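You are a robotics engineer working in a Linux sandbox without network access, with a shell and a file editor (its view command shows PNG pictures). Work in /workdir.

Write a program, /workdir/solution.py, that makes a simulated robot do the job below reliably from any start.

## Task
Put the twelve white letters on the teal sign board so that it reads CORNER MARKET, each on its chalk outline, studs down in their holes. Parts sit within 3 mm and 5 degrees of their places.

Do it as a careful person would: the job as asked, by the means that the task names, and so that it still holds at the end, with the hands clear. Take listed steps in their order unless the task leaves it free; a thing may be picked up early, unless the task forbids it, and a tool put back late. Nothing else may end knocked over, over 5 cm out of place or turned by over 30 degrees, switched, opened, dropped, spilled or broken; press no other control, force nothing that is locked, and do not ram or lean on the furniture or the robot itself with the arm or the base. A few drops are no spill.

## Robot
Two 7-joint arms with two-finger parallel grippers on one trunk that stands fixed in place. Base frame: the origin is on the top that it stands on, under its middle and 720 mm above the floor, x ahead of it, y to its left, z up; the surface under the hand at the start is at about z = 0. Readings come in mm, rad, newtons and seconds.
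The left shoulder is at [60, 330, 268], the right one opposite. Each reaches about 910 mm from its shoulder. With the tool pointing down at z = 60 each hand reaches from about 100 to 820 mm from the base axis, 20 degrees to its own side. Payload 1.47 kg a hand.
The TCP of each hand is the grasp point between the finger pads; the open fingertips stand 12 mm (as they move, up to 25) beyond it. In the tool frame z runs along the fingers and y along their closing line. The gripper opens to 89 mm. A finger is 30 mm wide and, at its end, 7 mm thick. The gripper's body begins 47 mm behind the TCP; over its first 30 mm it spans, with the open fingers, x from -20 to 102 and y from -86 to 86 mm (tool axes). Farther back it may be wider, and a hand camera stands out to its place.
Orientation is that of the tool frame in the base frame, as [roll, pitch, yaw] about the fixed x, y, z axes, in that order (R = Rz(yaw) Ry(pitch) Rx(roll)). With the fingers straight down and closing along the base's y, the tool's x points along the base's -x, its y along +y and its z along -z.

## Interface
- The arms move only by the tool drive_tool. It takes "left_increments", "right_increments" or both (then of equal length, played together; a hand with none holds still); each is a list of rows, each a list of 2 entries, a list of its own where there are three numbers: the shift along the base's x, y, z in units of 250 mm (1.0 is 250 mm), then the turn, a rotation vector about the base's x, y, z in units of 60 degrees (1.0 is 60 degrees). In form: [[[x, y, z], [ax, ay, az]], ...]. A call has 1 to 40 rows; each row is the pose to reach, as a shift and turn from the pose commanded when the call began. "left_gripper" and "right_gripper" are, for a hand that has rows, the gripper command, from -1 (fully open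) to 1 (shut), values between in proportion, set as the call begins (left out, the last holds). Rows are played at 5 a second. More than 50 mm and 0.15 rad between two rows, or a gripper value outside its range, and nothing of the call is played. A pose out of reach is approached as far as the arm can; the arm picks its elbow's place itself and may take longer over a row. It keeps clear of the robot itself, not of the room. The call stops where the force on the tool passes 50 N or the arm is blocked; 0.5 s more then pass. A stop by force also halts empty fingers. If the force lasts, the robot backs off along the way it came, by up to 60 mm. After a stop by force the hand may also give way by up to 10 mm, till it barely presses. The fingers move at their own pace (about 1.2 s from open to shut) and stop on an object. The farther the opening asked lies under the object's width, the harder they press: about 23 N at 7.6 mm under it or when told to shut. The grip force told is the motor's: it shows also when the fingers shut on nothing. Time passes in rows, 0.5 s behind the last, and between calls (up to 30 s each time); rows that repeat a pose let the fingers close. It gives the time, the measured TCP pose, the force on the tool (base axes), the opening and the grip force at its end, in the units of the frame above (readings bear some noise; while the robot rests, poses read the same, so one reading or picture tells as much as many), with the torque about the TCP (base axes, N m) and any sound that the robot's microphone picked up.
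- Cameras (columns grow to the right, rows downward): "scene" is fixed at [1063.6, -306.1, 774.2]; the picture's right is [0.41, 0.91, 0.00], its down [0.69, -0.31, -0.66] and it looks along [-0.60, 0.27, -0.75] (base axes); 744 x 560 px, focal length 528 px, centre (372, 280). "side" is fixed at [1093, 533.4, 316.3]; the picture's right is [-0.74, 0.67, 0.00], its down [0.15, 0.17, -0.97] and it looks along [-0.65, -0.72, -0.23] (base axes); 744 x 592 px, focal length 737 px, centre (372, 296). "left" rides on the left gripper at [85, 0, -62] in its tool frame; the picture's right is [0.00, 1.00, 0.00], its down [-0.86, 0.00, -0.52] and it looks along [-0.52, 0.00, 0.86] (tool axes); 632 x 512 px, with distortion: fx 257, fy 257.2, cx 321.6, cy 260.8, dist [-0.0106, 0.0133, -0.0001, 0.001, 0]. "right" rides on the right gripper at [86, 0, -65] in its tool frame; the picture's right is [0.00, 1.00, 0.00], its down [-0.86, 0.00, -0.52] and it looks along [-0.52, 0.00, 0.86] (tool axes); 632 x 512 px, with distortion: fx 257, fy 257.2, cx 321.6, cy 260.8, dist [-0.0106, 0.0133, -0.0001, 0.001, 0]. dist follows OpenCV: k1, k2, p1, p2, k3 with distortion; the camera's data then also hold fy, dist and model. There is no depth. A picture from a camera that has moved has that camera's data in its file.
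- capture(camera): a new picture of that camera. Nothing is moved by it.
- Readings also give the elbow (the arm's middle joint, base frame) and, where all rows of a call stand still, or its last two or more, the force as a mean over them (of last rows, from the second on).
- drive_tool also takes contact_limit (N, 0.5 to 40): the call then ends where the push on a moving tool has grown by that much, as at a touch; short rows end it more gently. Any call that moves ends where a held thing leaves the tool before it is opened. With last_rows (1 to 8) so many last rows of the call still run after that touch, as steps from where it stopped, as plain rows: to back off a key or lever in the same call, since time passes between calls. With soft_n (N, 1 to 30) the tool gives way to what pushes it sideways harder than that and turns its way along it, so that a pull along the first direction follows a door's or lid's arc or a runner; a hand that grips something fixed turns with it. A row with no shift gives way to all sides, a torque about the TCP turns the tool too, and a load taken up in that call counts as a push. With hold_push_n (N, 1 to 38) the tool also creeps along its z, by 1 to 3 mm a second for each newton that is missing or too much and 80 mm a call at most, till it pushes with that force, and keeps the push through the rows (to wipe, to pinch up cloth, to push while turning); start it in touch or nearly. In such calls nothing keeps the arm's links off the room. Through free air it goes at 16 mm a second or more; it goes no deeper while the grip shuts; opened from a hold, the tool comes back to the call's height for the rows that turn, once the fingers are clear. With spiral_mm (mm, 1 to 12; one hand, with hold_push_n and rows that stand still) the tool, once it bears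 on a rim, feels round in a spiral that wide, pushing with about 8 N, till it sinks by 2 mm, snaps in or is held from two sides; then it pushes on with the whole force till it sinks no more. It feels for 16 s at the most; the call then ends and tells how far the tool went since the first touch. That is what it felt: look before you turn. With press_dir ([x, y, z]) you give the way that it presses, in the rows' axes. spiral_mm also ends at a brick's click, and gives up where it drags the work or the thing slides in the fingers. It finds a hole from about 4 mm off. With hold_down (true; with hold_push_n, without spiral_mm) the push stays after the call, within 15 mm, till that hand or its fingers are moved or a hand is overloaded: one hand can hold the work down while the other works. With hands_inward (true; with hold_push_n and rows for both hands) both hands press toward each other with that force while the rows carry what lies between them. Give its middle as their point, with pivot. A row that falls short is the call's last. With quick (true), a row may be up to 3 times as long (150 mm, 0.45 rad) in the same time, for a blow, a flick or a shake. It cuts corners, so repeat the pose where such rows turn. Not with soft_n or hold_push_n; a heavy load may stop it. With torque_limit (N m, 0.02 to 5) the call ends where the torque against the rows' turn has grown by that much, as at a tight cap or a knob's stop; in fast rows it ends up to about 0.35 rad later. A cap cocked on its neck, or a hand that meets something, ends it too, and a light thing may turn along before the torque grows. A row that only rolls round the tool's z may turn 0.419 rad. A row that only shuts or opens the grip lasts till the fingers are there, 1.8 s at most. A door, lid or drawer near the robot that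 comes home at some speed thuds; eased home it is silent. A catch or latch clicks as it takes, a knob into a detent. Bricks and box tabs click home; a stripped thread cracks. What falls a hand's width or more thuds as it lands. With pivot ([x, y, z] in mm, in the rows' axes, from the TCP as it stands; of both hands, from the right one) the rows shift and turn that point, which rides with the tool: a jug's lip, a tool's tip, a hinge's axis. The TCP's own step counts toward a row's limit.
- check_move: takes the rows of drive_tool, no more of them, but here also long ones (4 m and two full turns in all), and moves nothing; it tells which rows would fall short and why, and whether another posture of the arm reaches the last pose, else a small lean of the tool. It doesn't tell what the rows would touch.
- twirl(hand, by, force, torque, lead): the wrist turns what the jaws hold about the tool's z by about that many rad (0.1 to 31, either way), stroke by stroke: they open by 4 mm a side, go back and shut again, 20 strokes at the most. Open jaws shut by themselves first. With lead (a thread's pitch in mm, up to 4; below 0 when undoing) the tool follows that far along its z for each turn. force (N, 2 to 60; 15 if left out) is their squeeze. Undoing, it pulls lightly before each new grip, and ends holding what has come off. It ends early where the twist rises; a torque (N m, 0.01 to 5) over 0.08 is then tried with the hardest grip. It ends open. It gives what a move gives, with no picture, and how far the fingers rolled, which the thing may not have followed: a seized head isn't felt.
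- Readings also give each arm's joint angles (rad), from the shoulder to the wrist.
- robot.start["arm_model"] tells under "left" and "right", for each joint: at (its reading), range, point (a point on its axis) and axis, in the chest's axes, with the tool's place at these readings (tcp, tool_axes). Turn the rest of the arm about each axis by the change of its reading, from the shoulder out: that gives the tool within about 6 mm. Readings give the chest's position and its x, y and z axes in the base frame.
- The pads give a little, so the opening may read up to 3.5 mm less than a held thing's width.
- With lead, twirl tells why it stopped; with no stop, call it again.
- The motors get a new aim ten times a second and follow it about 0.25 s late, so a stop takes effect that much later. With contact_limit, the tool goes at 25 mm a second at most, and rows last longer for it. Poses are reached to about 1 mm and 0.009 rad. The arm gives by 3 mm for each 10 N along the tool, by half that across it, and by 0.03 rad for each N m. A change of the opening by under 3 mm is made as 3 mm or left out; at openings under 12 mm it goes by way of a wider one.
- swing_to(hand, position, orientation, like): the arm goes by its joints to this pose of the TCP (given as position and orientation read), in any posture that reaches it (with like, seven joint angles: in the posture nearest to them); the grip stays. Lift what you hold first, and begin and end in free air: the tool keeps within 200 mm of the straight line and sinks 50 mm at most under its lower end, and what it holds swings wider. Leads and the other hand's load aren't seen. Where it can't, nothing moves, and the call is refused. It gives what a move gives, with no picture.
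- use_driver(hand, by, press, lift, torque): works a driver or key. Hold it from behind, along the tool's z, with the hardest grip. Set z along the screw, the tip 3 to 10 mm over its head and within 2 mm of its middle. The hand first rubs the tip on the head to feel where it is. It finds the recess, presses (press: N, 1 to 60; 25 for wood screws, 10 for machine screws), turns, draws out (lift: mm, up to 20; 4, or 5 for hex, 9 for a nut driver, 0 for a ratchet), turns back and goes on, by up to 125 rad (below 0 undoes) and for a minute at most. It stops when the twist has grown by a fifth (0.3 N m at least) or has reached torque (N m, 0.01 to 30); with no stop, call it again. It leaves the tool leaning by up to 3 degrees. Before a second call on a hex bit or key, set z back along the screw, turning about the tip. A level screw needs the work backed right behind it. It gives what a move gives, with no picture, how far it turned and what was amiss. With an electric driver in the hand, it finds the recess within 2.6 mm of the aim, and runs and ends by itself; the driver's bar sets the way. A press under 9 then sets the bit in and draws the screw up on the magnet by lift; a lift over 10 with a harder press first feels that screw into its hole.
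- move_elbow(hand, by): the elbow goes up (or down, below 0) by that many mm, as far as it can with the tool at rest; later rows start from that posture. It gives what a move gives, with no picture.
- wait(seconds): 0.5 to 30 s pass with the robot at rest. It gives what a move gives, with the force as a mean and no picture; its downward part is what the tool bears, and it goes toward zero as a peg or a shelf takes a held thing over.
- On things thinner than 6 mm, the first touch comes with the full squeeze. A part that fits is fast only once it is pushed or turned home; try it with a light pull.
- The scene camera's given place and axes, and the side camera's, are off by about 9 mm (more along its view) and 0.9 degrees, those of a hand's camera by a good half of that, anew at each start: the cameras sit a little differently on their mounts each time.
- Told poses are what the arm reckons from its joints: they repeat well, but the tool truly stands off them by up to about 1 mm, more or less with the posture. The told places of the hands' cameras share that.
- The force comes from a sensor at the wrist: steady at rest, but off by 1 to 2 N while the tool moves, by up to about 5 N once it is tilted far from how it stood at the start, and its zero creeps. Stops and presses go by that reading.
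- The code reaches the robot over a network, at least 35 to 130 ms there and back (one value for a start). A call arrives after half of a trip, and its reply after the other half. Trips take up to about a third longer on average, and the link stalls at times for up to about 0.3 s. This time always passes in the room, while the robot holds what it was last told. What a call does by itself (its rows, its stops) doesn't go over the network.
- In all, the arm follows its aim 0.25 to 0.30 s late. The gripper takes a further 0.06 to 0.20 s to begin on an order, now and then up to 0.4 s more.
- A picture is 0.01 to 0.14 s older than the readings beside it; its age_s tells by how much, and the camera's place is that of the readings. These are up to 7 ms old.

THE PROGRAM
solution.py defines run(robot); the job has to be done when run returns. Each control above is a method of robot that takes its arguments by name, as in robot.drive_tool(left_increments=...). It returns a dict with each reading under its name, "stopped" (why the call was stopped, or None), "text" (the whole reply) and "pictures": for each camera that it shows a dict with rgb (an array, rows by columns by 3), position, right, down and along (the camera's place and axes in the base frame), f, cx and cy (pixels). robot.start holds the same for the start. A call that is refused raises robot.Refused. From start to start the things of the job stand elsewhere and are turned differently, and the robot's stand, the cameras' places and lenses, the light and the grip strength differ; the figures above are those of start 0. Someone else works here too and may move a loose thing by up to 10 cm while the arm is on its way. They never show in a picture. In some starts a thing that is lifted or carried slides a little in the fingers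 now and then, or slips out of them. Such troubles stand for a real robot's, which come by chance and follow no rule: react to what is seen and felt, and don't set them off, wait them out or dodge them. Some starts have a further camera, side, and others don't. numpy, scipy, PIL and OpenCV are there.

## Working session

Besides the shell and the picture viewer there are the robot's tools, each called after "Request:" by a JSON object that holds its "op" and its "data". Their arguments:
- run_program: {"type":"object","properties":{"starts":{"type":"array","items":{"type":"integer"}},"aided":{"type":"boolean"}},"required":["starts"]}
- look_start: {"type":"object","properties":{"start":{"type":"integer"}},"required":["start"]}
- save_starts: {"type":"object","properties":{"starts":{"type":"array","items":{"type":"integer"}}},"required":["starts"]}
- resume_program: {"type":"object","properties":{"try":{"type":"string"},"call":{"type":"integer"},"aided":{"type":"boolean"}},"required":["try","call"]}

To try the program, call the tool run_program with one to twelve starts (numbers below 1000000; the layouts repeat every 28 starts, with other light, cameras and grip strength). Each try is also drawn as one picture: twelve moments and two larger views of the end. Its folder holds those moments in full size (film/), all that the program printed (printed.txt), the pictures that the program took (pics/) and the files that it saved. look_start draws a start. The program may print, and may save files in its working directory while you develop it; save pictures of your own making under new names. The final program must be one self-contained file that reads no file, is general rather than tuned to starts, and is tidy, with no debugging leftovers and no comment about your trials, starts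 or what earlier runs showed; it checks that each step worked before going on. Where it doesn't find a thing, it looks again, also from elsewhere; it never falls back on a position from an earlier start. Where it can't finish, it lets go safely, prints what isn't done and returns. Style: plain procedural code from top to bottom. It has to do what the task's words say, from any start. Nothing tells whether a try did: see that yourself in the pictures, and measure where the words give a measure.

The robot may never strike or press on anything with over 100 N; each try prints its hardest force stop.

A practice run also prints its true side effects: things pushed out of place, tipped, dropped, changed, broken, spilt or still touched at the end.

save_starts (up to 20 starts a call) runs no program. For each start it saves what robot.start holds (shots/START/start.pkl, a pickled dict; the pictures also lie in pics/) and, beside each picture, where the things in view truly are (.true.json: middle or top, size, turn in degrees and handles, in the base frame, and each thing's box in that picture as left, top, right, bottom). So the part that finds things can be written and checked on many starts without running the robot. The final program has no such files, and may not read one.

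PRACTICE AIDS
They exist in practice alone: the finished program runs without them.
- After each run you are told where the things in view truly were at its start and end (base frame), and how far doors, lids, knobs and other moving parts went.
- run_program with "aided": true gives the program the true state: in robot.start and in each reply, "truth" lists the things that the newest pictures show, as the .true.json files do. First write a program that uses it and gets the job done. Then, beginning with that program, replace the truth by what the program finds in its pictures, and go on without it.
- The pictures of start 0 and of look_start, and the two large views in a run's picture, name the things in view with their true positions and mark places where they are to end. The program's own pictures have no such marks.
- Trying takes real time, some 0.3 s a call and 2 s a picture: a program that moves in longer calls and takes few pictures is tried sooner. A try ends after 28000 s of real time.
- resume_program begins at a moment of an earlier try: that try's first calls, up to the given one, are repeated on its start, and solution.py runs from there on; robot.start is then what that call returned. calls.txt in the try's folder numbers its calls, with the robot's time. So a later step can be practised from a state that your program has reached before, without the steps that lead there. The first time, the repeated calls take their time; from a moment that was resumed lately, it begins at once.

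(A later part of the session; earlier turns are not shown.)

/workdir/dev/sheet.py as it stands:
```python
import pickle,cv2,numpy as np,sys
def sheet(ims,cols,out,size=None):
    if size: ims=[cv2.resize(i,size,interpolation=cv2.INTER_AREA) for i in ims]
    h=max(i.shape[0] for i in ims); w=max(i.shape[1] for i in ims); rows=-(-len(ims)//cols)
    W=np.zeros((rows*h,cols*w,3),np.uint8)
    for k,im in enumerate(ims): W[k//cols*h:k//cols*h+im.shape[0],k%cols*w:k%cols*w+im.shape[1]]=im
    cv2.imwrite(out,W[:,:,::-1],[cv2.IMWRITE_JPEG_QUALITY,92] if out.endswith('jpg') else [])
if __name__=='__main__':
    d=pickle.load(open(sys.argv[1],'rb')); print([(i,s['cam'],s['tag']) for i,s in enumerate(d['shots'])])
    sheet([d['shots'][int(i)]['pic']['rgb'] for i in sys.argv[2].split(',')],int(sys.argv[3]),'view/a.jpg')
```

```bash
cd /workdir && cat src/p5_fit.py src/p6_find.py
```

```text
# ---------------------------------------------------------------- fitting a letter's shape to pictures

def chroma(rgb):
    """How warm each pixel is; where red is overexposed, it is judged by green."""
    soft = blur(rgb, 0.7) + 3
    red = np.where(soft[..., 0] > 252, np.maximum(soft[..., 0], 1.09 * soft[..., 1]), soft[..., 0])
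    return np.log(red / soft[..., 2])


def uncovered(view):
    """The pixels that neither the hand nor the robot's fixed parts cover."""
    mask = view.inside.astype(np.uint8)
    solids = [apply(view.tool, box_skin(box, 20.0)) for box in hand_boxes(view.opening)[:11]]
    for a, b, radius in FIXED_PARTS:
        ball = radius * unit(box_skin(np.array([-np.ones(3), np.ones(3)]), 0.5))
        solids += [centre + ball for centre in np.linspace(a, b, int(3 * norm(np.subtract(a, b)) / radius))]
    for points in solids:
        points = points[(points - view.pose[:3, 3]) @ view.pose[:3, 2] > 10]
        if len(points):
            cv2.fillConvexPoly(mask, cv2.convexHull(project(view, points).astype(np.int32)), 0)
    return cv2.erode(mask, disc(4))


def prepare(view, neutral):
    """Replace a view's colours by layers for finding edges, and by what each pixel seems to show."""
    warmth, soft = chroma(view.rgb) - neutral, blur(view.rgb, 0.6)
    level = np.percentile(soft[:300, :, 1], 80)
    white = np.clip((0.2 - warmth) / 0.12, 0, 1) * np.clip((warmth + 0.3) / 0.15, 0, 1)
    white *= np.clip(soft[..., 1] / level / 0.1 - 2, 0, 1)
    warm = soft[..., 0] - np.exp(neutral) * soft[..., 2]
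    view.layers = np.dstack([soft[..., 1] / level, 1.5 * warm / level, white, view.inside]).astype(np.float32)
    kinds = np.dstack([np.ones_like(white), white, np.abs(warmth - 0.3) < 0.18, np.abs(warmth - 0.2) > 0.5])
    view.kinds = (255 * kinds * uncovered(view)[..., None]).astype(np.uint8)
    view.colour_weight, view.rgb = 1.0, None
    return view


def spans(eye, ray, boxes):
    """Where lines from the eye enter and leave boxes."""
    ray = np.where(np.abs(ray) < 1e-6, 1e-6, ray)[..., None, :]
    low, high = (boxes[:, 0] - eye[..., None, :]) / ray, (boxes[:, 1] - eye[..., None, :]) / ray
    first, last = np.minimum(low, high), np.maximum(low, high)
    return (np.maximum(np.maximum(first[..., 0], first[..., 1]), np.maximum(first[..., 2], 0)),
            np.minimum(np.minimum(last[..., 0], last[..., 1]), last[..., 2]))


def behind_boxes(pose, boxes, eye, points):
    """Whether boxes, given in a frame, hide the points."""
    eye, points = apply(inverse(pose), eye[None])[0], apply(inverse(pose), points)
    first, last = spans(eye, unit(points - eye), boxes)
    return (np.minimum(last, norm(points - eye)[..., None] - 1) > first).any(-1)


def pierced(name, eye, points, beyond=-0.6):
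    """Whether the lines from the eye to the points, all in a letter's frame, pass through its body."""
    ray = unit(points - eye)
    first, last = spans(eye, ray, np.array([[(-26.5, -28, 0), (26.5, 28, THICK)]]))
    last = np.minimum(last, norm(points - eye)[..., None] + beyond)
    steps = first + (last - first) * np.linspace(0, 1, 9)
    pixels = (eye[..., None, :2] + 40) * 4 + steps[..., None] * (ray[..., None, :2] * 4)
    return (sample(shape(name).depth, pixels) > 0.35).any(-1) & (last > first)[..., 0]


def hidden(view, points, board, letters):
    """Whether the hand, the jig or other letters hide the points in a view."""
    eye = view.pose[:3, 3]
    covered = behind_boxes(view.tool, hand_boxes(view.opening)[:11], eye, points) | behind_boxes(board, JIG, eye, points)
    for letter in letters:
        if norm(letter.pose[:3, 3] - points.reshape(-1, 3)[0]) < 130:
            back = inverse(letter.pose)
            covered |= pierced(letter.name, apply(back, eye[None])[0], apply(back, points))
    return covered


@lru_cache(None)
def edges(name, spacing):
    """Points on a letter's edges, with each edge's direction and the normals of the two faces that meet in it."""
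    parts = []
    for ring in shape(name).rings:
        points, direction = along_ring(ring, spacing, 1.0)
        if len(ring) > 15:
            points, direction = (part[::max(1, round(spacing / 4))] for part in (points, direction))
        for z, side in ((0, -1), (THICK, 1)):
            parts.append((at_height(points, z), at_height(direction, 0), outward(direction),
                          np.tile(side * UP, (len(points), 1))))
        before, after = outward(unit(ring - np.roll(ring, 1, 0))), outward(unit(np.roll(ring, -1, 0) - ring))
        sharp = np.sum(before * after, 1) < 0.8
        for i, z in enumerate(np.linspace(2, THICK - 2, round(15 / spacing))):
            keep = sharp | (i % 3 == 1)
            parts.append((at_height(ring[keep], z), np.tile(UP, (keep.sum(), 1)), before[keep], after[keep]))
    return [np.concatenate(part) for part in zip(*parts)]


def seen_edges(name, poses, view, spacing, board, letters):
    """Per pose and edge point: whether it shows, whether the letter lies on each side of it, and how sure it is."""
    points, direction, first, second = edges(name, spacing)
    eye = apply(inverse(poses), view.pose[None, :3, 3])
    ray = unit(points - eye)
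    facing = [-np.sum(ray * normal, -1) for normal in (first, second)]
    sharp = np.sum(first * second, -1) < 0.8
    shows = np.where(sharp, np.maximum(*facing) > 0.08, facing[0] * facing[1] < 0)
    world = apply(poses, points)
    shows &= ~pierced(name, eye, points) & (sample(view.layers, project(view, world))[..., 3] > 0.99)
    shows[shows] = ~hidden(view, world[shows], board, letters) if shows.any() else []
    aside = 1.5 * unit(np.cross(direction, ray))
    lit = [(poses[:, 2, :3] @ normal.T) * (cosine > 0.1) for normal, cosine in zip((first, second), facing)]
    return SimpleNamespace(shows=shows, sides=[pierced(name, eye, points + s * aside, 200) for s in (-1, 1)],
                           sure=np.clip(0.35 + np.maximum(*lit), 0.35, 1))


def search_edges(name, poses, view, seen, spacing, reach):
    """For the edge points that show: how far off the picture's edge lies, how clear it is, and the pose's effect."""
    points, direction = edges(name, spacing)[:2]
    which, index = np.nonzero(seen.shows)
    world = apply(poses, points)[which, index]
    sight = world - view.pose[:3, 3]
    aside = unit(np.cross((direction @ np.swapaxes(poses[:, :3, :3], 1, 2))[which, index], sight))
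    pixels = project(view, world)
    across = project(view, world + aside) - pixels
    step = max(0.6, reach / 6) / np.clip(np.median(norm(across)), 1, 1.6) if len(which) else 1
    offsets = np.arange(-np.ceil(reach / step) - 2, np.ceil(reach / step) + 2.1) * step
    values = sample(view.layers, pixels[:, None] + offsets[:, None] * across[:, None])
    change = values[:, 2:, :2] - values[:, :-2, :2]
    slope = np.hypot(change[..., 0], change[..., 1]) / min(1, 2 * step / 2.5)
    left, peak, right = slope[:, :-2], slope[:, 1:-1], slope[:, 2:]
    offset = offsets[2:-2] + step * np.clip((right - left) / np.maximum(4 * peak - 2 * left - 2 * right, 1e-6), -0.5, 0.5)
    clear = peak ** 2 / (peak ** 2 + 0.09 ** 2) * (peak >= np.maximum(left, right))
    for side, white in zip(seen.sides, (values[:, :-4, 2], values[:, 4:, 2])):
        clear *= 1 - view.colour_weight * np.where(side[which, index, None], 0.7 - 0.7 * white, 0.4 * white)
    best = np.argmax(clear * np.exp(-2 * (offset / reach) ** 2), 1)
    offset, clear = (np.take_along_axis(part, best[:, None], 1)[:, 0] for part in (offset, clear))
    lever = world - apply(poses, shape(name).middle[None])[which, 0]
    return which, offset, clear, seen.sure[which, index], np.c_[aside, np.cross(lever, aside)]


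def fit_edges(name, poses, views, reaches, spacing, board, letters=()):
    """Move poses of a letter till its edges lie on those in the pictures; returns them with their scores."""
    stiffness = np.diag([1.0] * 3 + [500.0] * 3) * 0.3
    for turn_no, reach in enumerate(reaches):
        if turn_no % 4 == 0:
            seen = [seen_edges(name, poses, view, spacing, board, letters) for view in views]
        found = [search_edges(name, poses, view, known, spacing, reach) for view, known in zip(views, seen)]
        which, offset, clear, sure, effect = (np.concatenate(part) for part in zip(*found))
        member = (which == np.arange(len(poses))[:, None]).astype(np.float32)
        rest = offset
        for _ in range(3):
            weight = member * (clear * sure / (1 + (3 * rest / reach) ** 2))
            normal = (weight @ (effect[:, :, None] * effect[:, None]).reshape(-1, 36)).reshape(-1, 6, 6) + stiffness
            change = np.linalg.solve(normal, (weight @ (effect * offset[:, None]))[..., None])[..., 0]
            rest = offset - np.sum(effect * change[which], 1)
        centres = shift(apply(poses, shape(name).middle[None])[:, 0])
        poses = centres @ nudge(change) @ inverse(centres) @ poses
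    support = clear * np.exp(-(rest / max(0.8, reach / 2.5)) ** 2)
    return poses, member @ (support - 0.35 * sure) * spacing / len(views), member @ (support * sure) / (member @ sure + 1)


# ---------------------------------------------------------------- finding letters on the table

CELL = 3.0  # the spacing of the plan view
WINDOW = grid(*[np.arange(-13, 14) * CELL] * 2)
WINDOW = WINDOW[norm(WINDOW) < 42]
TABLE = np.stack(np.meshgrid(np.arange(-60, 1030, CELL), np.arange(-420, 421, CELL), indexing="ij"), -1)
SHOWN, WHITE, WOOD, OTHER = range(4)  # the layers of a view's kinds


@lru_cache(None)
def plan_views(name):
    """A letter in attitudes all over the sphere, and for each what it should show from above."""
    form, count = shape(name), 140
    heights, spin = np.linspace(1, -1, count), np.arange(count) * 2.39996
    ups = np.c_[np.sqrt(1 - heights[:, None] ** 2) * np.c_[np.cos(spin), np.sin(spin)], heights]
    ups = np.r_[rests(name)[:, 2, :3], ups]
    attitudes, patterns = frame(onto(ups, UP)) @ shift((0, 0, -THICK / 2)), []
    for attitude in attitudes:
        points = apply(attitude, form.body)
        order = np.argsort(points[:, 2])
        columns, rows = np.round(points[order, :2] / 1.5 + 32).astype(int).T
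        lit = np.zeros((65, 65), np.float32)
        lit[rows, columns] = 1 + np.clip(1.6 * form.normals[order] @ attitude[2, :3], 0, 1)
        body = blur(lit > 0, 1.0)
        pattern = np.dstack([body, blur(np.maximum(lit - 1, 0), 1.0), np.clip(blur(body, 2.5) - body, 0, 1)])
        patterns.append(sample(pattern, WINDOW / 1.5 + 32))
    return attitudes, np.array(patterns)


def agreement(views, points, kind):
    """The share of the views, among those that show the points, in which they look like a kind of thing."""
    total = sum(sample(view.kinds, project(view, points)) / 255 for view in views)
    return total[..., kind] / (total[..., SHOWN] + 0.05)


def whiteness(cell, views, places):
    """How surely something white stands at these places of the table."""
    ground = height_at(cell.ground, places)
    return np.max([agreement(views, np.dstack([places, ground + z]), WHITE) for z in np.arange(6, 50, 5.0)], 0) ** 5


def distance_inside(mask):
    """How far each place of the plan view lies inside a region."""
    return CELL * cv2.distanceTransform(mask.astype(np.uint8), cv2.DIST_L2, 5)


def map_table(cell, views):
    """Note how far the table's top extends, and heap up in the height map whatever else lies on it."""
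    points = np.dstack([TABLE, np.full(TABLE.shape[:2], 4.0)])
    beside_jig = height_at(cell.ground, TABLE) < cell.board[2, 3] - 20
    wood = cv2.morphologyEx((agreement(views, points, WOOD) > 0.5).astype(np.uint8), cv2.MORPH_OPEN, disc(5))
    top = cv2.fillConvexPoly(np.zeros_like(wood), cv2.convexHull(cv2.findNonZero(wood | ~beside_jig)), 1)
    cell.to_edge = distance_inside(top)
    heap = (beside_jig & (agreement(views, points, OTHER) > 0.7)).astype(np.uint8)
    heap = cv2.morphologyEx(heap, cv2.MORPH_OPEN, disc(3))
    heap |= cv2.dilate(heap, disc(30)) & (agreement(views, points, SHOWN) < 0.5)
    heap = cv2.morphologyEx(heap, cv2.MORPH_CLOSE, disc(7))
    heights = np.minimum(0.9 * distance_inside(heap) + 6 * heap, 100)
    cells = grid(*[np.arange(size) for size in MAP_SIZE]).reshape(MAP_SIZE + (2,)) + MAP_ORIGIN
    cell.clutter = np.maximum(sample(heights, (cells - TABLE[0, 0])[..., ::-1] / CELL), cell.ground)


def views_of(views, point, count):
    """The views that show a point best, from directions that differ."""
    around = point + 25 * grid((-1, 0, 1), (-1, 0, 1), (0,))
    worth = np.array([(sample(view.kinds, project(view, around))[:, SHOWN].mean() / 255) ** 3 for view in views])
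    sights = np.array([view.pose[:3, 3] - point for view in views])
    worth *= (200 / norm(sights)) ** 2 * (unit(sights)[:, 2] > 0.6)
    chosen = []
    while len(chosen) < count and worth.max() > 0.08:
        chosen.append(worth.argmax())
        worth *= np.clip(norm(unit(sights) - unit(sights[chosen[-1]])) / 0.5, 0, 1)
    return [views[i] for i in chosen]


def stud_contrast(cell, name, pose, views, letters):
    """How plainly the studs that should show at this pose do show, from -1 to 1 for each."""
    total = 0.0
    for view in views:
        axis = np.array([(x, y, z) for x, y in STUDS[name] for z in (-4, -6, -8)])
        points, eye = apply(pose, axis), view.pose[:3, 3]
        shows = ~pierced(name, apply(inverse(pose), eye[None])[0], axis) & ~hidden(view, points, cell.board, letters)
        aside = unit(np.cross(pose[:3, 2] + 1e-3, points - eye))
        values = sample(view.layers, project(view, points[:, None] + np.linspace(-4, 4, 9)[:, None] * aside[:, None]))
        shows &= values[..., 3].min(1) > 0.99
        colours = values[..., :2] - values[:, :1, :2]
        blends = colours[:, None, -1:] * np.linspace(0, 1, 12)[:, None]
        total += np.clip(norm(colours[:, 2:7, None] - blends).min(2).max(1) / 0.06 - 1.3, -1, 1) @ shows
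    return total / 3 / len(views)


def rest_gap(cell, name, poses, heights, sink=STUD_LENGTH):
    """How far a letter floats over a height map; studs may sink into the racks and the board, which have holes."""
    body, pins = (apply(poses, points) for points in (shape(name).body[::7], shape(name).pins[::3]))
    under = height_at(heights, pins)
    under -= sink * (under > cell.board[2, 3] - 2)
    return np.percentile(np.c_[body[..., 2] - height_at(heights, body), pins[..., 2] - under], 0.3, axis=1)


def guesses(cell, views, spot):
    """Likely poses of each letter near a spot, from how the place looks from above."""
    half = 22
    places = spot + grid(*[np.arange(-half, half + 1) * CELL] * 2).reshape(2 * half + 1, -1, 2)
    plan = (whiteness(cell, views, places) * unexplained(cell, places)).astype(np.float32).T
    shifts = grid(*[np.arange(-21, 22, 3.5)] * 2)
    shifts = shifts[norm(shifts) < 22]
    spins = turn(np.outer(np.arange(30) * np.pi / 15, UP))
    patches = sample(plan, ((WINDOW @ np.swapaxes(spins[:, :2, :2], 1, 2))[:, None] + shifts[:, None]) / CELL + half)
    found = {}
    for name in OUTLINES:
        attitudes, patterns = plan_views(name)
        body, lit, around = np.moveaxis(patterns, -1, 0)
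        scores = patches.reshape(-1, len(WINDOW)) @ (0.5 * (body + lit) - around).T - (0.12 * body + 0.38 * lit).sum(1)
        scores = scores.reshape(len(spins), len(shifts), -1)
        places, scores = scores.argmax(1), scores.max(1)
        scores[:, :len(rests(name)) + 1] += 4
        spin, attitude = np.unravel_index(np.argsort(-scores, None)[:400], scores.shape)
        poses = frame(spins[spin], at_height(spot + shifts[places[spin, attitude]], 0)) @ attitudes[attitude]
        keep = distinct(poses, 16, 0.45)
        poses = poses[keep]
        poses[:, 2, 3] -= rest_gap(cell, name, poses, cell.firm, 0.7 * STUD_LENGTH)
        found[name] = poses, scores[spin, attitude][keep]
    return found


def distinct(poses, count, angle):
    """The indices of the first poses that differ from all before them."""
    left, chosen = np.ones(len(poses), bool), []
    while left.any() and len(chosen) < count:
        chosen.append(left.argmax())
        distance, turned = apart(poses, poses[chosen[-1]])
        left &= (turned > angle) | (distance > 25 * angle)
    return chosen


def unexplained(cell, places):
    """Whether the places lie clear of the letters known so far and of the robot."""
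    free = off_robot(np.concatenate([places, np.full(places.shape[:-1] + (1,), 20.0)], -1)) > 18
    for letter in cell.letters:
        if letter is not cell.held:
            taken = np.zeros((121, 121), np.uint8)
            taken[tuple(np.round(shape(letter.name).skin @ letter.pose[:2, :3].T + 60).astype(int).T[::-1])] = 1
            free &= sample(cv2.dilate(taken, disc(3)), places - letter.pose[:2, 3] + 60) == 0
    return free


def varied(pose, turns, shifts=((0, 0, 0),)):
    """A letter's pose, turned about its body's middle and shifted by each of the given amounts in its own frame."""
    centre = shift((0, 0, THICK / 2))
    return (pose @ centre @ frame(turn(turns)[:, None], shifts) @ inverse(centre)).reshape(-1, 4, 4)


def judged(cell, name, poses, views, others):
    """Closely fitted poses of a letter, scored by its edges, its studs and how it rests."""
    poses, scores, shares = fit_edges(name, poses, views, (4, 3, 2.5, 2, 2, 1.5), 3.0, cell.board, others)
    gaps = rest_gap(cell, name, poses, cell.firm)
    scores += 20 * np.array([stud_contrast(cell, name, pose, views, others) for pose in poses])
    scores -= 5 * np.clip(-gaps - 3, 0, 8) + 2 * np.clip(gaps - 3, 0, 6)
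    return [SimpleNamespace(name=name, pose=pose, score=score, share=share, place=None)
            for pose, score, share in zip(poses, scores, shares)]


def polished(cell, name, poses, views, others):
    """The best fits that grow from rough poses of a letter, each also turned over."""
    poses, scores, _ = fit_edges(name, poses, views, (7, 6, 5, 4, 4, 3), 6.0, cell.board, others)
    order = [i for i in np.argsort(-scores) if scores[i] >= scores.max() - 25]
    poses = poses[order][distinct(poses[order], 2, 0.15)]
    poses = np.concatenate([varied(pose, np.pi * np.eye(4)[:, :3]) for pose in poses])
    return judged(cell, name, poses[distinct(poses, 8, 0.15)], views, others)


def refit(cell, letter, views, others):
    """A letter fitted anew, from its pose and from poses near it."""
    tilts = 0.3 * np.array([(0, 0, 0), (1, 0, 0), (-1, 0, 0), (0, 1, 0), (0, -1, 0)])
    poses = varied(letter.pose, tilts, [(0, 0, 0), (0, 0, 5), (0, 0, -5)])
    return max(polished(cell, letter.name, poses, views, others), key=lambda fit: fit.score)


def recognise(cell, views, spot):
    """The letter that explains best what the views show at a spot, or None."""
    views = views_of(views, np.r_[spot, 20], 4)
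    if len(views) < 2:
        return None
    found = guesses(cell, views, spot)
    least = 0.6 * max(scores.max() for _, scores in found.values())
    fits = [fit for name, (poses, scores) in found.items() if scores.max() > least
            for fit in polished(cell, name, poses[scores > least], views, cell.letters)]
    if not fits:
        return None
    best = max(fits, key=lambda fit: fit.score)
    return max(best, refit(cell, best, views, cell.letters), key=lambda fit: fit.score)


def find_fallen(cell, letter, views):
    """The best fit of a letter that fell straight down from its last pose, also onto other letters; or None."""
    name, centre = letter.name, middle(letter.name, letter.pose)
    views = views_of(views, np.r_[centre[:2], 45], 4)
    heights = cv2.erode(heights_of(cell), disc(1))
    tilts = 0.35 * np.array([(0, 0, 0), (1, 0, 0), (-1, 0, 0), (0, 1, 0), (0, -1, 0)])
    attitudes = (turn(tilts)[:, None] @ turn(np.outer(np.arange(-2, 3) * 0.25, UP))).reshape(-1, 3, 3)
    offsets = grid(*[np.arange(-45, 46, 9)] * 2, [0])
    fits = []
    for attitude in attitudes if len(views) > 1 else ():
        poses = frame(attitude, centre + offsets[norm(offsets) < 50]) @ shift(-centre) @ letter.pose
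        poses[:, 2, 3] -= rest_gap(cell, name, poses, heights, 0.5 * STUD_LENGTH)
        poses, scores, _ = fit_edges(name, poses, views, (7, 6, 5, 4), 7.0, cell.board)
        fits += [fit for fit, gap in zip(zip(scores, poses), rest_gap(cell, name, poses, heights)) if abs(gap) < 8]
    poses = np.array([pose for _, pose in sorted(fits, key=lambda fit: -fit[0])])
    if not fits:
        return None
    fits = judged(cell, name, poses[distinct(poses, 24, 0.12)], views, cell.letters)
    fits = [fit for fit in fits if abs(rest_gap(cell, name, fit.pose[None], heights)[0]) < 6]
    return max(fits, key=lambda fit: fit.score, default=None)


def is_sure(letter):
    return letter is not None and letter.score > 35 and letter.share > 0.36


def white_spots(cell, plan):
    """Where the plan view shows something white of a letter's size that no known letter explains; likeliest first."""
    plan = (plan * unexplained(cell, TABLE)).astype(np.float32)
    mass, around = (cv2.filter2D(plan, -1, disc(radius).astype(np.float32)) * CELL ** 2 for radius in (9, 19))
    worth, spots = np.where(mass > 200, np.minimum(mass, 1500) * mass / (around + 1) + 0.05 * mass, 0), []
    while worth.max() > 0:
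        spot = TABLE.reshape(-1, 2)[worth.argmax()]
        worth[norm(TABLE - spot) < 45] = 0
        weight = plan * (norm(TABLE - spot) < 33)
        spots.append(np.tensordot(weight, TABLE, 2) / weight.sum())
    return spots


def find_letters(cell, views, region):
    """Add to the known letters those that the views show in a region; returns the white spots that stay in doubt."""
    plan, doubts = whiteness(cell, views, TABLE) * region * (cell.to_edge > 6), []
    while len(cell.letters) < len(PLACES) and len(doubts) < 10:
        spots = [spot for spot in white_spots(cell, plan) if all(norm(spot - doubt) > 12 for doubt in doubts)]
        if not spots:
            break
        letter = recognise(cell, views, spots[0])
        if is_sure(letter):
            cell.letters.append(letter)
        else:
            doubts.append(spots[0])
    return [spot for spot in white_spots(cell, plan) if any(norm(spot - doubt) < 25 for doubt in doubts)]
```

```bash
cd /workdir && ls runs | tail -30; cat dev/plib.py dev/t10.py dev/t12.py; ls dev
```

```text
007_start26
007_start32
008_start1
008_start11
008_start12
008_start14
008_start19
008_start22
008_start24
008_start25
008_start5
009_start0
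010_start0
011_start1
011_start11
011_start12
011_start2
011_start3
011_start4
011_start5
011_start6
012_start1
013_start1
013_start13
013_start25
013_start4
013_start6
013_start7
013_start8
013_start9
exec(open('/workdir/dev/lib.py').read())
import os
if os.path.exists('/tmp/grips.pkl'):
    GG,RR=pickle.load(open('/tmp/grips.pkl','rb')); grips=GG.get; routes=RR.get
else: pickle.dump(({n:grips(n) for n in OUTLINES},{n:routes(n) for n in OUTLINES}),open('/tmp/grips.pkl','wb'))
def arm_cell(cell,n):
    st=pickle.load(open(f'/workdir/shots/{n%28}/start.pkl','rb'))
    cell.arms={h:make_arm(st,h) for h in HANDS}; cell.readings=dict(st); cell.boards={h:cell.board for h in HANDS}; cell.parked={'left'}
    cell.shunned={h:[] for h in HANDS}; cell.held=None; cell.failed={n:[] for n in OUTLINES}
    cell.aim={h:tool_pose(cell,h) for h in HANDS}
    if not hasattr(cell,'to_edge'): cell.to_edge=400-abs(TABLE[...,1])
    return cell
def cell_from_recs(run,n,i=-1):
    D=pickle.load(open(f'/workdir/runs/{run}/recs.pkl','rb')); board=D['boards']['left']
    cell=SimpleNamespace(board=board,ground=jig_heights(board),letters=[SimpleNamespace(name=a,pose=p,place=k) for a,p,k in D['recs'][i]['letters']])
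    cell.clutter=cell.ground.copy(); cell.firm=cv2.erode(cell.ground,disc(3)); cell.bare=(height_at(cell.ground,TABLE)<6)&(abs(TABLE[...,1]+10)<400)
    return arm_cell(cell,n)
def mdesc(m): return m and '%s w%.0f c%.1f -> %s lean %.0f'%(m.hand,m.width,m.cost,m.place if m.place is not None else m.target[:2,3],np.degrees(lean_of(m.target@m.grip)))
class Fake:
    """kinematic stand-in for the robot"""
    class Refused(Exception): pass
    def __init__(s,cell): s.c=cell; s.log=[]
    def out(s,h,pose,j):
        return {h+'_position':pose[:3,3],h+'_orientation':Rotation.from_matrix(pose[:3,:3]).as_euler('xyz'),h+'_joint angles':j,'stopped':None}
    def swing_to(s,hand,position,orientation,like):
        s.log.append('S'); return s.out(hand,frame(Rotation.from_euler('xyz',orientation).as_matrix(),position),np.array(like))
    def drive_tool(s,**k):
        h='left' if 'left_increments' in k else 'right'; rows=np.array(k[h+'_increments']); a=s.c.aim[h]; j=joint_angles(s.c,h); prev=a
        for r in rows:
            p=frame(turn(np.radians(r[1]*60))@a[:3,:3],a[:3,3]+r[0]*250); d,an=apart(p,prev); assert d<50 and an<.15,(d,an); prev=p; j=solve(s.c.arms[h],p,j)[0]
        s.log.append('D%d'%len(rows)); o=s.out(h,p,j)
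        if h+'_gripper' in k: o[h+'_gripper_width']=(1-k[h+'_gripper'])*44.4
        return o
exec(open('/workdir/dev/plib.py').read())
def why(cell,l):
    print(l.name,describe(l))
    room,o=obstacles(cell,without=l),grips(l.name); c=o.costs+crowding(l.pose@o.poses,o.widths,room); ok=np.isfinite(c); print('free grips',ok.sum(),len(set(o.kinds[ok])),'by rest',np.isfinite(routes(l.name).resting[:,ok]).sum(1))
    if not ok.any(): return
    for h in HANDS:
        p=postures(cell,h,l.pose@o.poses[ok],room,SWIVELS)[1]
        r=reach(cell,h,l.pose@o.poses[ok],room,SWIVELS)[1]; print(h,'postures',np.isfinite(p).sum(),'reach',np.isfinite(r).sum(),np.isfinite(routes(l.name).resting[:,ok][:,np.isfinite(r)]).sum(1))
    global stopover
    _s=stopover
    def stopover(cell,hand,letter,rest,grip,width,room):
        r=_s(cell,hand,letter,rest,grip,width,room); print('stopover',hand,rest,width,np.degrees(lean_of(rests(l.name)[rest]@grip)),r is not None); return r
    print(mdesc(plan_pick(cell,l,HANDS))); stopover=_s
if __name__=='__main__':
    cell=arm_cell(pickle.load(open('dev/cell_25.pkl','rb')),25); l=next(l for l in cell.letters if l.name=='A'); cell.letters=[l]
    why(cell,l); print(cell.board[:3,3],l.pose)
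    print(cell.clutter[int(177+150-60):int(177+150+61):10,int(-111+480-60):int(-111+480+61):10].round())
exec(open('/workdir/dev/plib.py').read())
def play(cell,verbose=False):
    cell.robot=Fake(cell); cell.parked=set(); park(cell,'left'); out=[]; bad=0
    for _ in range(45):
        l,m=next_move(cell)
        if not l: break
        c,y,ti=describe(l); cell.robot.log=[]; h=m.hand
        d='%s(%d,%d,t%d)%s L%d w%d c%.1f>%s L%d'%(l.name,c[0],c[1],ti,h[0],np.degrees(lean_of(l.pose@m.grip)),m.width,m.cost,'P' if m.place is not None else '(%d,%d)'%tuple(m.target[:2,3]),np.degrees(lean_of(m.target@m.grip)))
        if not approach(cell,l,m): out.append(d+' APPROACH FAILED'); cell.failed[l.name].append(m.grip); bad+=1; continue
        drive(cell,h,l.pose@m.grip,opening=m.width); cell.held,cell.in_hand=l,inverse(m.grip); cell.readings[h+'_finger_force']=20; rise(cell,h); n=len(cell.robot.log)
        for k in range(6):
            o=replan(cell,m,True)
            if o and carry(cell,o): break
            out.append(d+' CARRY FAILED'); bad+=1
        else: o=SimpleNamespace(hand=h,place=None,target=l.pose)
        if verbose or m.place is None or 'S' in cell.robot.log[n:]: out.append(d+' '+''.join(cell.robot.log[n:]))
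        l.pose,l.place=target_of(cell,o),o.place; drive(cell,h,l.pose@m.grip,opening=m.width+8); cell.held=None; retreat(cell,h)
    return _,bad,missing(cell),out
def one(n):
    t0=time.time(); r=play(arm_cell(pickle.load(open(f'dev/cell_{n}.pkl','rb')),n)); return '%d t%d moves %d bad %d %s\n    %s'%(n,time.time()-t0,*r[:3],'\n    '.join(r[3]))
if __name__=='__main__':
    from multiprocessing import Pool
    cv2.setNumThreads(1)
    for o in Pool(2).imap(one,[int(a) for a in sys.argv[1].split(',')]): print(o,flush=True)
a1.py
a2.py
a3.py
a4.py
a5.py
base0.py
cal0.pkl
cal0.py
cal1.npy
cal1.py
cal2.py
cal3.py
cal_1.pkl
cal_11.pkl
cal_12.pkl
cal_14.pkl
cal_19.pkl
cal_22.pkl
cal_24.pkl
cal_25.pkl
cal_26.pkl
cal_32.pkl
cal_5.pkl
cell_1.pkl
cell_11.pkl
cell_12.pkl
cell_14.pkl
cell_19.pkl
cell_22.pkl
cell_24.pkl
cell_25.pkl
cell_26.pkl
cell_32.pkl
cell_5.pkl
chroma.py
collect.py
drop.py
ed.py
exp1.py
explib.py
geo0.py
jig.py
kin0.py
lib.py
nodrop.py
plib.py
prep.py
shapes.py
sheet.py
summ.py
t1.py
t10.py
t11.py
t12.py
t2.py
t3.py
t4.py
t5.py
t6.py
t7.py
t8.py
t9.py
trace.py
```

```bash
cd /workdir && grep -v "track \|lower \|drift\|held True\|press 8" runs/013_start6/log.txt | cut -c1-190 | head -130
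```

```text
[29 87|109] cal left [404.8  35.7  26.4] yaw -0.07 mount [ -5.7   4.3 -11.1] [-0.2 -0.   0.1] neutral 0.06
[29 87|109] cal right [405.1  36.   25.4] yaw 0.05 mount [ 2.7 -1.4  6.2] [ 0.1 -0.  -0.2] neutral 0.01
[29 87|109] SURVEY
[29 87|185] rescan [405.   35.9] inf n 11 gone [] new ['R(133,-12,30 y-180 t1)111/0.62', 'R(802,95,14 y-0 t180)127/0.63', 'C(401,-113,29 y180 t1)117/0.68', 'O(176,-163,13 y-139 t0)109/0.64',
[32 122|220] rescan [671.7 166.4] 35 n 12 gone [] new ['E(671,170,14 y64 t21)138/0.72'] doubts []
[32 122|225] TAKE E(671,170,14 y64 t21) lean 21 left w56 c0.8 -> 10 lean 0
[34 139|247]   replan left w56 c4.7 -> [628.7 241.7] lean 22
[36 149|265] TAKE E(630,240,14 y89 t22) lean 22 left w56 c0.7 -> 10 lean 0
[40 169|308] TAKE R(133,-12,30 y-180 t1) lean 15 left w56 c1.1 -> 5 lean 15
[44 197|383] TAKE C(401,-113,29 y180 t1) lean 1 left w56 c0.6 -> 0 lean 0
[48 224|463] TAKE M(573,-113,30 y-180 t0) lean 0 left w56 c0.5 -> 6 lean 0
[50 243|494]   FORCED DROP 2
[50 247|500]   PUT BACK holds False 0.0 22.5
[50 248|502] RECOVER M(531,78,90 y-180 t0)
[54 258|523] rescan [530.7  78.4] 110 n 12 gone [] new ['M(520,33,44 y169 t22)182/0.68'] doubts [[531, 82]]
[54 258|523]   recovered n 12 truth [([520.0, 34.0, 44.0], 169.0, 22)]
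[54 258|523] TAKE E(729,-146,13 y-5 t22) lean 22 right w56 c1.7 -> 4 lean 0
[56 282|554]   STOP drive_tool stopped in row 16 (right hand): the held thing left the tool; the commanded pose is now the measured one
[56 286|554]   PUT BACK holds False 40.8 1.0
[56 288|556] RECOVER E(525,-79,81 y90 t11)
[60 297|569] rescan [524.3 -81.3] 110 n 12 gone [] new ['E(552,-86,41 y-120 t90)175/0.70'] doubts []
[60 297|569]   recovered n 12 truth [([552.0, -86.0, 42.0], 94.0, 90), ([319.0, 77.0, 30.0], 180.0, 0)]
[60 297|570] TAKE R(501,-287,13 y160 t0) lean 0 right w40 c1.1 -> 8 lean 0
[62 309|584]   replan right w40 c0.1 -> 2 lean 0
[64 322|632] TAKE A(306,-136,11 y47 t13) lean 13 right w56 c1.3 -> 7 lean 0
[68 352|689] TAKE K(329,-254,12 y133 t16) lean 9 right w56 c2.0 -> 9 lean 15
[72 379|742] TAKE O(176,-163,13 y-139 t0) lean 15 right w56 c5.8 -> [ 251.1 -165. ] lean 10
[76 406|781] TAKE O(255,-162,12 y-88 t25) lean 5 right w56 c5.3 -> [ 255.  -161.1] lean 5
[80 424|810] TAKE O(255,-164,12 y-93 t25) lean 5 right w56 c5.3 -> [ 255.  -161.1] lean 5
[84 442|841] TAKE O(255,-162,12 y-91 t25) lean 5 right w56 c5.3 -> [ 255.  -161.1] lean 5
[88 461|871] TAKE O(255,-162,12 y-90 t25) lean 5 right w56 c5.3 -> [ 255.  -161.1] lean 5
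[92 479|901] TAKE O(255,-161,12 y-93 t25) lean 5 right w56 c5.3 -> [ 255.  -161.1] lean 5
[96 497|933] TAKE O(256,-161,12 y-93 t25) lean 5 right w56 c5.3 -> [ 255.  -161.1] lean 5
[100 515|965] TAKE O(256,-162,12 y-93 t25) lean 5 right w56 c5.3 -> [ 255.  -161.1] lean 5
[104 533|993] TAKE O(256,-162,12 y-90 t25) lean 5 right w56 c5.3 -> [ 255.  -161.1] lean 5
[108 550|1017] TAKE O(256,-161,12 y-91 t25) lean 5 right w56 c5.3 -> [ 255.  -161.1] lean 5
[112 568|1038] TAKE O(256,-162,13 y-91 t25) lean 5 right w56 c5.3 -> [ 255.  -161.1] lean 5
[116 586|1060] TAKE O(255,-162,12 y-91 t25) lean 5 right w56 c5.3 -> [ 255.  -161.1] lean 5
[120 604|1080] TAKE O(256,-162,13 y-92 t25) lean 5 right w56 c5.3 -> [ 255.  -161.1] lean 5
[124 621|1103] TAKE O(256,-162,12 y-92 t25) lean 5 right w56 c5.3 -> [ 255.  -161.1] lean 5
[128 639|1124] TAKE O(255,-162,12 y-90 t25) lean 5 right w56 c5.3 -> [ 255.  -161.1] lean 5
[132 657|1145] TAKE O(255,-162,12 y-91 t25) lean 5 right w56 c5.3 -> [ 255.  -161.1] lean 5
[136 675|1166] TAKE O(256,-162,12 y-90 t25) lean 5 right w56 c5.3 -> [ 255.  -161.1] lean 5
[140 693|1188] TAKE O(256,-162,13 y-92 t25) lean 5 right w56 c5.3 -> [ 255.  -161.1] lean 5
[144 710|1209] TAKE O(255,-162,12 y-91 t25) lean 5 right w56 c5.3 -> [ 255.  -161.1] lean 5
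[148 728|1230] TAKE O(255,-162,12 y-89 t25) lean 5 right w56 c5.3 -> [ 255.  -161.1] lean 5
[152 746|1252] TAKE O(255,-162,12 y-91 t25) lean 5 right w56 c5.3 -> [ 255.  -161.1] lean 5
[156 764|1275] TAKE O(255,-162,12 y-91 t25) lean 5 right w56 c5.3 -> [ 255.  -161.1] lean 5
[160 782|1297] TAKE O(255,-162,13 y-92 t25) lean 5 right w56 c5.3 -> [ 255.  -161.1] lean 5
[164 800|1320] TAKE O(256,-162,12 y-91 t25) lean 5 right w56 c5.3 -> [ 255.  -161.1] lean 5
[168 817|1341] TAKE O(256,-160,12 y-91 t25) lean 5 right w56 c5.3 -> [ 255.  -161.1] lean 5
[172 835|1363] TAKE O(255,-161,12 y-94 t25) lean 5 right w56 c5.3 -> [ 255.  -161.1] lean 5
[176 852|1386] TAKE O(256,-162,12 y-91 t25) lean 5 right w56 c5.3 -> [ 255.  -161.1] lean 5
[180 870|1409] TAKE O(255,-161,12 y-91 t25) lean 5 right w56 c5.3 -> [ 255.  -161.1] lean 5
[184 888|1433] TAKE O(255,-162,12 y-90 t25) lean 5 right w56 c5.3 -> [ 255.  -161.1] lean 5
[188 906|1455] TAKE O(256,-161,12 y-91 t25) lean 5 right w56 c5.3 -> [ 255.  -161.1] lean 5
[192 924|1480] TAKE O(256,-161,12 y-91 t25) lean 5 right w56 c5.3 -> [ 255.  -161.1] lean 5
[196 942|1503] TAKE O(255,-162,12 y-91 t25) lean 5 right w56 c5.3 -> [ 255.  -161.1] lean 5
[200 960|1526] TAKE O(256,-162,12 y-90 t25) lean 5 right w56 c5.3 -> [ 255.  -161.1] lean 5
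[204 978|1549] TAKE O(256,-162,12 y-90 t25) lean 5 right w56 c5.3 -> [ 255.  -161.1] lean 5
[208 996|1570] TAKE O(255,-161,12 y-91 t25) lean 5 right w56 c5.3 -> [ 255.  -161.1] lean 5
[212 1013|1593] TAKE O(255,-162,13 y-91 t25) lean 5 right w56 c5.3 -> [ 255.  -161.1] lean 5
[216 1031|1616] TAKE O(255,-162,13 y-91 t25) lean 5 right w56 c5.3 -> [ 255.  -161.1] lean 5
[220 1048|1640] TAKE O(256,-162,12 y-90 t25) lean 5 right w56 c5.3 -> [ 255.  -161.1] lean 5
[224 1066|1664] TAKE O(255,-161,12 y-91 t25) lean 5 right w56 c5.3 -> [ 255.  -161.1] lean 5
[228 1084|1689] TAKE O(255,-162,12 y-90 t25) lean 5 right w56 c5.3 -> [ 255.  -161.1] lean 5
[232 1102|1714] TAKE O(255,-161,13 y-91 t25) lean 5 right w56 c5.3 -> [ 255.  -161.1] lean 5
[236 1119|1737] TAKE O(255,-162,12 y-92 t25) lean 5 right w56 c5.3 -> [ 255.  -161.1] lean 5
[240 1138|1764] TAKE O(256,-165,12 y-60 t25) lean 5 right w56 c5.3 -> [ 255.  -161.1] lean 5
[244 1157|1793] TAKE O(254,-162,12 y-60 t25) lean 5 right w56 c5.3 -> [ 253.1 -161.7] lean 5
[248 1176|1822] TAKE O(254,-162,12 y-61 t25) lean 5 right w56 c5.3 -> [ 253.1 -161.7] lean 5
[252 1194|1848] TAKE O(253,-162,12 y-61 t25) lean 5 right w56 c5.3 -> [ 253.1 -161.7] lean 5
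[256 1212|1872] TAKE O(254,-162,12 y-59 t25) lean 5 right w56 c5.3 -> [ 253.1 -161.7] lean 5
[260 1230|1897] TAKE O(253,-162,12 y-59 t25) lean 5 right w56 c5.3 -> [ 253.1 -161.7] lean 5
[264 1248|1919] TAKE O(253,-163,12 y-60 t25) lean 5 right w56 c5.3 -> [ 253.1 -161.7] lean 5
[268 1266|1939] TAKE O(253,-162,12 y-63 t25) lean 5 right w56 c5.3 -> [ 253.1 -161.7] lean 5
[272 1284|1959] TAKE O(253,-162,12 y-61 t25) lean 5 right w56 c5.3 -> [ 253.1 -161.7] lean 5
[276 1302|1979] TAKE O(254,-162,12 y-58 t25) lean 5 right w56 c5.3 -> [ 253.1 -161.7] lean 5
[280 1320|1999] TAKE O(254,-162,12 y-59 t25) lean 5 right w56 c5.3 -> [ 253.1 -161.7] lean 5
[284 1338|2020] TAKE O(254,-162,12 y-59 t25) lean 5 right w56 c5.3 -> [ 253.1 -161.7] lean 5
[288 1356|2044] TAKE O(254,-163,11 y-62 t25) lean 5 right w56 c5.3 -> [ 255.  -161.1] lean 5
[292 1373|2066] TAKE O(253,-162,12 y-58 t25) lean 5 right w56 c5.3 -> [ 253.1 -161.7] lean 5
[296 1391|2091] TAKE O(254,-162,12 y-60 t25) lean 5 right w56 c5.3 -> [ 253.1 -161.7] lean 5
[300 1409|2114] TAKE O(254,-162,12 y-60 t25) lean 5 right w56 c5.3 -> [ 253.1 -161.7] lean 5
[304 1427|2138] TAKE O(253,-163,12 y-59 t25) lean 5 right w56 c5.3 -> [ 253.1 -161.7] lean 5
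[308 1444|2160] TAKE O(254,-163,12 y-59 t25) lean 5 right w56 c5.3 -> [ 253.1 -161.7] lean 5
[312 1462|2181] TAKE O(254,-162,12 y-60 t25) lean 5 right w56 c5.3 -> [ 253.1 -161.7] lean 5
[316 1480|2203] TAKE O(253,-162,12 y-60 t25) lean 5 right w56 c5.3 -> [ 253.1 -161.7] lean 5
[320 1498|2224] TAKE O(254,-162,12 y-61 t25) lean 5 right w56 c5.3 -> [ 253.1 -161.7] lean 5
[324 1516|2245] TAKE O(253,-163,12 y-59 t25) lean 5 right w56 c5.3 -> [ 253.1 -161.7] lean 5
[328 1534|2264] TAKE O(254,-162,12 y-60 t25) lean 5 right w56 c5.3 -> [ 253.1 -161.7] lean 5
[332 1551|2284] TAKE O(253,-162,12 y-59 t25) lean 5 right w56 c5.3 -> [ 253.1 -161.7] lean 5
[336 1568|2305] TAKE O(254,-162,12 y-59 t25) lean 5 right w56 c5.3 -> [ 253.1 -161.7] lean 5
[340 1586|2328] TAKE O(254,-163,12 y-60 t25) lean 5 right w56 c5.3 -> [ 253.1 -161.7] lean 5
[344 1603|2351] TAKE O(254,-163,12 y-59 t25) lean 5 right w56 c5.3 -> [ 253.1 -161.7] lean 5
[348 1621|2372] TAKE O(254,-162,12 y-60 t25) lean 5 right w56 c5.3 -> [ 253.1 -161.7] lean 5
[352 1639|2395] TAKE O(252,-161,12 y-62 t25) lean 5 right w56 c5.3 -> [ 253.1 -161.7] lean 5
```

```bash
cd /workdir && ls runs/013_start6 runs/013_start6/film; cat dev/lib.py | head -60
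```

```text
runs/013_start6:
calls.txt
film
film.png
log.txt
pics
printed.txt
recs.pkl
solution.py

runs/013_start6/film:
00_0s.png
01_38s.png
02_114s.png
03_165s.png
04_286s.png
05_399s.png
06_611s.png
07_840s.png
08_1036s.png
09_1211s.png
10_1489s.png
11_1659s.png
import pickle,time,sys,glob,json
sys.path.insert(0,'/workdir/dev')
from sheet import sheet
for f in sorted(glob.glob('/workdir/src/p*.py')): exec(compile(open(f).read(),f,'exec'))
np.set_printoptions(precision=2,suppress=True,linewidth=200)
def load_views(path):
    D=pickle.load(open(path,'rb')); V=[]
    for s in D['shots']:
        v=make_view(s['pic'],s['cam'],s['tool'],s['opening']); v.tag=s['tag']; v.age=s['pic']['age_s']; V.append(v)
    return D,V
def case(n):
    C=pickle.load(open(f'/workdir/dev/cal_{n}.pkl','rb')); D,V=load_views('/workdir/'+C['path'])
    V=[v for v in V if v.tag!='cal2']
    for v in V: v.pose=v.told@C['cal'][v.hand][1]
    th={}
    for f in glob.glob(f'/workdir/shots/{n%28}/pics/*.true.json'):
        for t in json.load(open(f))['things']:
            if 'letter' in t['name']: th[tuple(t['centre'])]=t
    return V,C['cal'],list(th.values())
def table_chroma(views,ground):
    out=[]
    for v in views:
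        px=grid(np.arange(4,630,4),np.arange(4,290,4)); P=on_level(v,px,0)
        ok=(height_at(ground,P)<6)&(P[:,0]>120)&(P[:,0]<790)&(abs(P[:,1])<380)
        out.append(sample(chroma(v.rgb),px[ok]))
    return np.median(np.concatenate(out))-.22
def setup(n):
    V,cal,T=case(n); board=cal['left'][0].copy(); board[:3,3]=(cal['left'][0][:3,3]+cal['right'][0][:3,3])/2
    cell=SimpleNamespace(board=board,ground=jig_heights(board),letters=[],held=None,clutter=np.zeros(MAP_SIZE,np.float32))
    cell.firm=cv2.erode(cell.ground,disc(3))
    for h in HANDS:
        W=[v for v in V if v.hand==h]; c=table_chroma(W,cell.ground)
        for v in W: rgb=v.rgb.astype(np.uint8); prepare(v,c); v.rgb=rgb
    return cell,V,T
def draw(cell,l,v,half=55,zoom=2.4):
    q=project(v,middle(l.name,l.pose)); half=half*250/norm(v.pose[:3,3]-l.pose[:3,3]); zoom=256/2/half
    M=np.array([[zoom,0,128-zoom*q[0]],[0,zoom,128-zoom*q[1]]]); im=cv2.warpAffine(v.rgb,M,(256,256),flags=cv2.INTER_CUBIC).clip(0,255).astype(np.uint8)
    s=seen_edges(l.name,l.pose[None],v,3.,cell.board,[k for k in cell.letters if k is not l]); P=edges(l.name,3.)[0][s.shows[0]]
    for p in project(v,apply(l.pose,P))@M[:,:2].T+M[:,2]: cv2.circle(im,tuple((p*16).astype(int)),12,(255,0,0),-1,cv2.LINE_AA,4)
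    for p in project(v,apply(l.pose,at_height(np.array(STUDS[l.name]),-10)))@M[:,:2].T+M[:,2]: cv2.circle(im,tuple((p*16).astype(int)),30,(0,0,255),-1,cv2.LINE_AA,4)
    return im
def describe(l):
    c=apply(l.pose,np.array([[0,0,4.]]))[0]
    return c,np.degrees(np.arctan2(l.pose[1,0],l.pose[0,0])),np.degrees(np.arccos(np.clip(l.pose[2,2],-1,1)))
def load_recs(run):
    D=pickle.load(open(f'/workdir/runs/{run}/recs.pkl','rb')); out=[]
    for r in D['recs']:
        v=SimpleNamespace(**r); v.raw=cv2.imdecode(r['png'],1); v.rgb=v.raw.astype(np.float32); v.inside=np.unpackbits(r['inside']).reshape(v.raw.shape[:2]).astype(bool)
        v.letters=[SimpleNamespace(name=n,pose=p,place=k) for n,p,k in r['letters']]; out.append(v)
    return D,out
def overlay(v,name,poses,board,half=50,size=384):
    q=project(v,middle(name,poses[0])); half=half*257/norm(v.pose[:3,3]-middle(name,poses[0])); zoom=size/2/half
    M=np.array([[zoom,0,size/2-zoom*q[0]],[0,zoom,size/2-zoom*q[1]]]); im=cv2.warpAffine(v.raw,M,(size,size),flags=cv2.INTER_CUBIC)
    for pose,col in zip(poses,[(255,0,0),(0,90,255),(0,200,0)]):
        s=seen_edges(name,pose[None],v,3.,board,[]); P=edges(name,3.)[0][s.shows[0]]
        for p in project(v,apply(pose,P))@M[:,:2].T+M[:,2]: cv2.circle(im,tuple((p*16).astype(int)),12,col,-1,cv2.LINE_AA,4)
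    cv2.putText(im,'%s %d'%(v.tag,v.no),(4,16),0,.5,(255,255,0),1)
    return im
def d6(a,b): return '%s %s'%(a[:3,3]-b[:3,3],np.degrees(rotvec(a[:3,:3]@b[:3,:3].T)))
```

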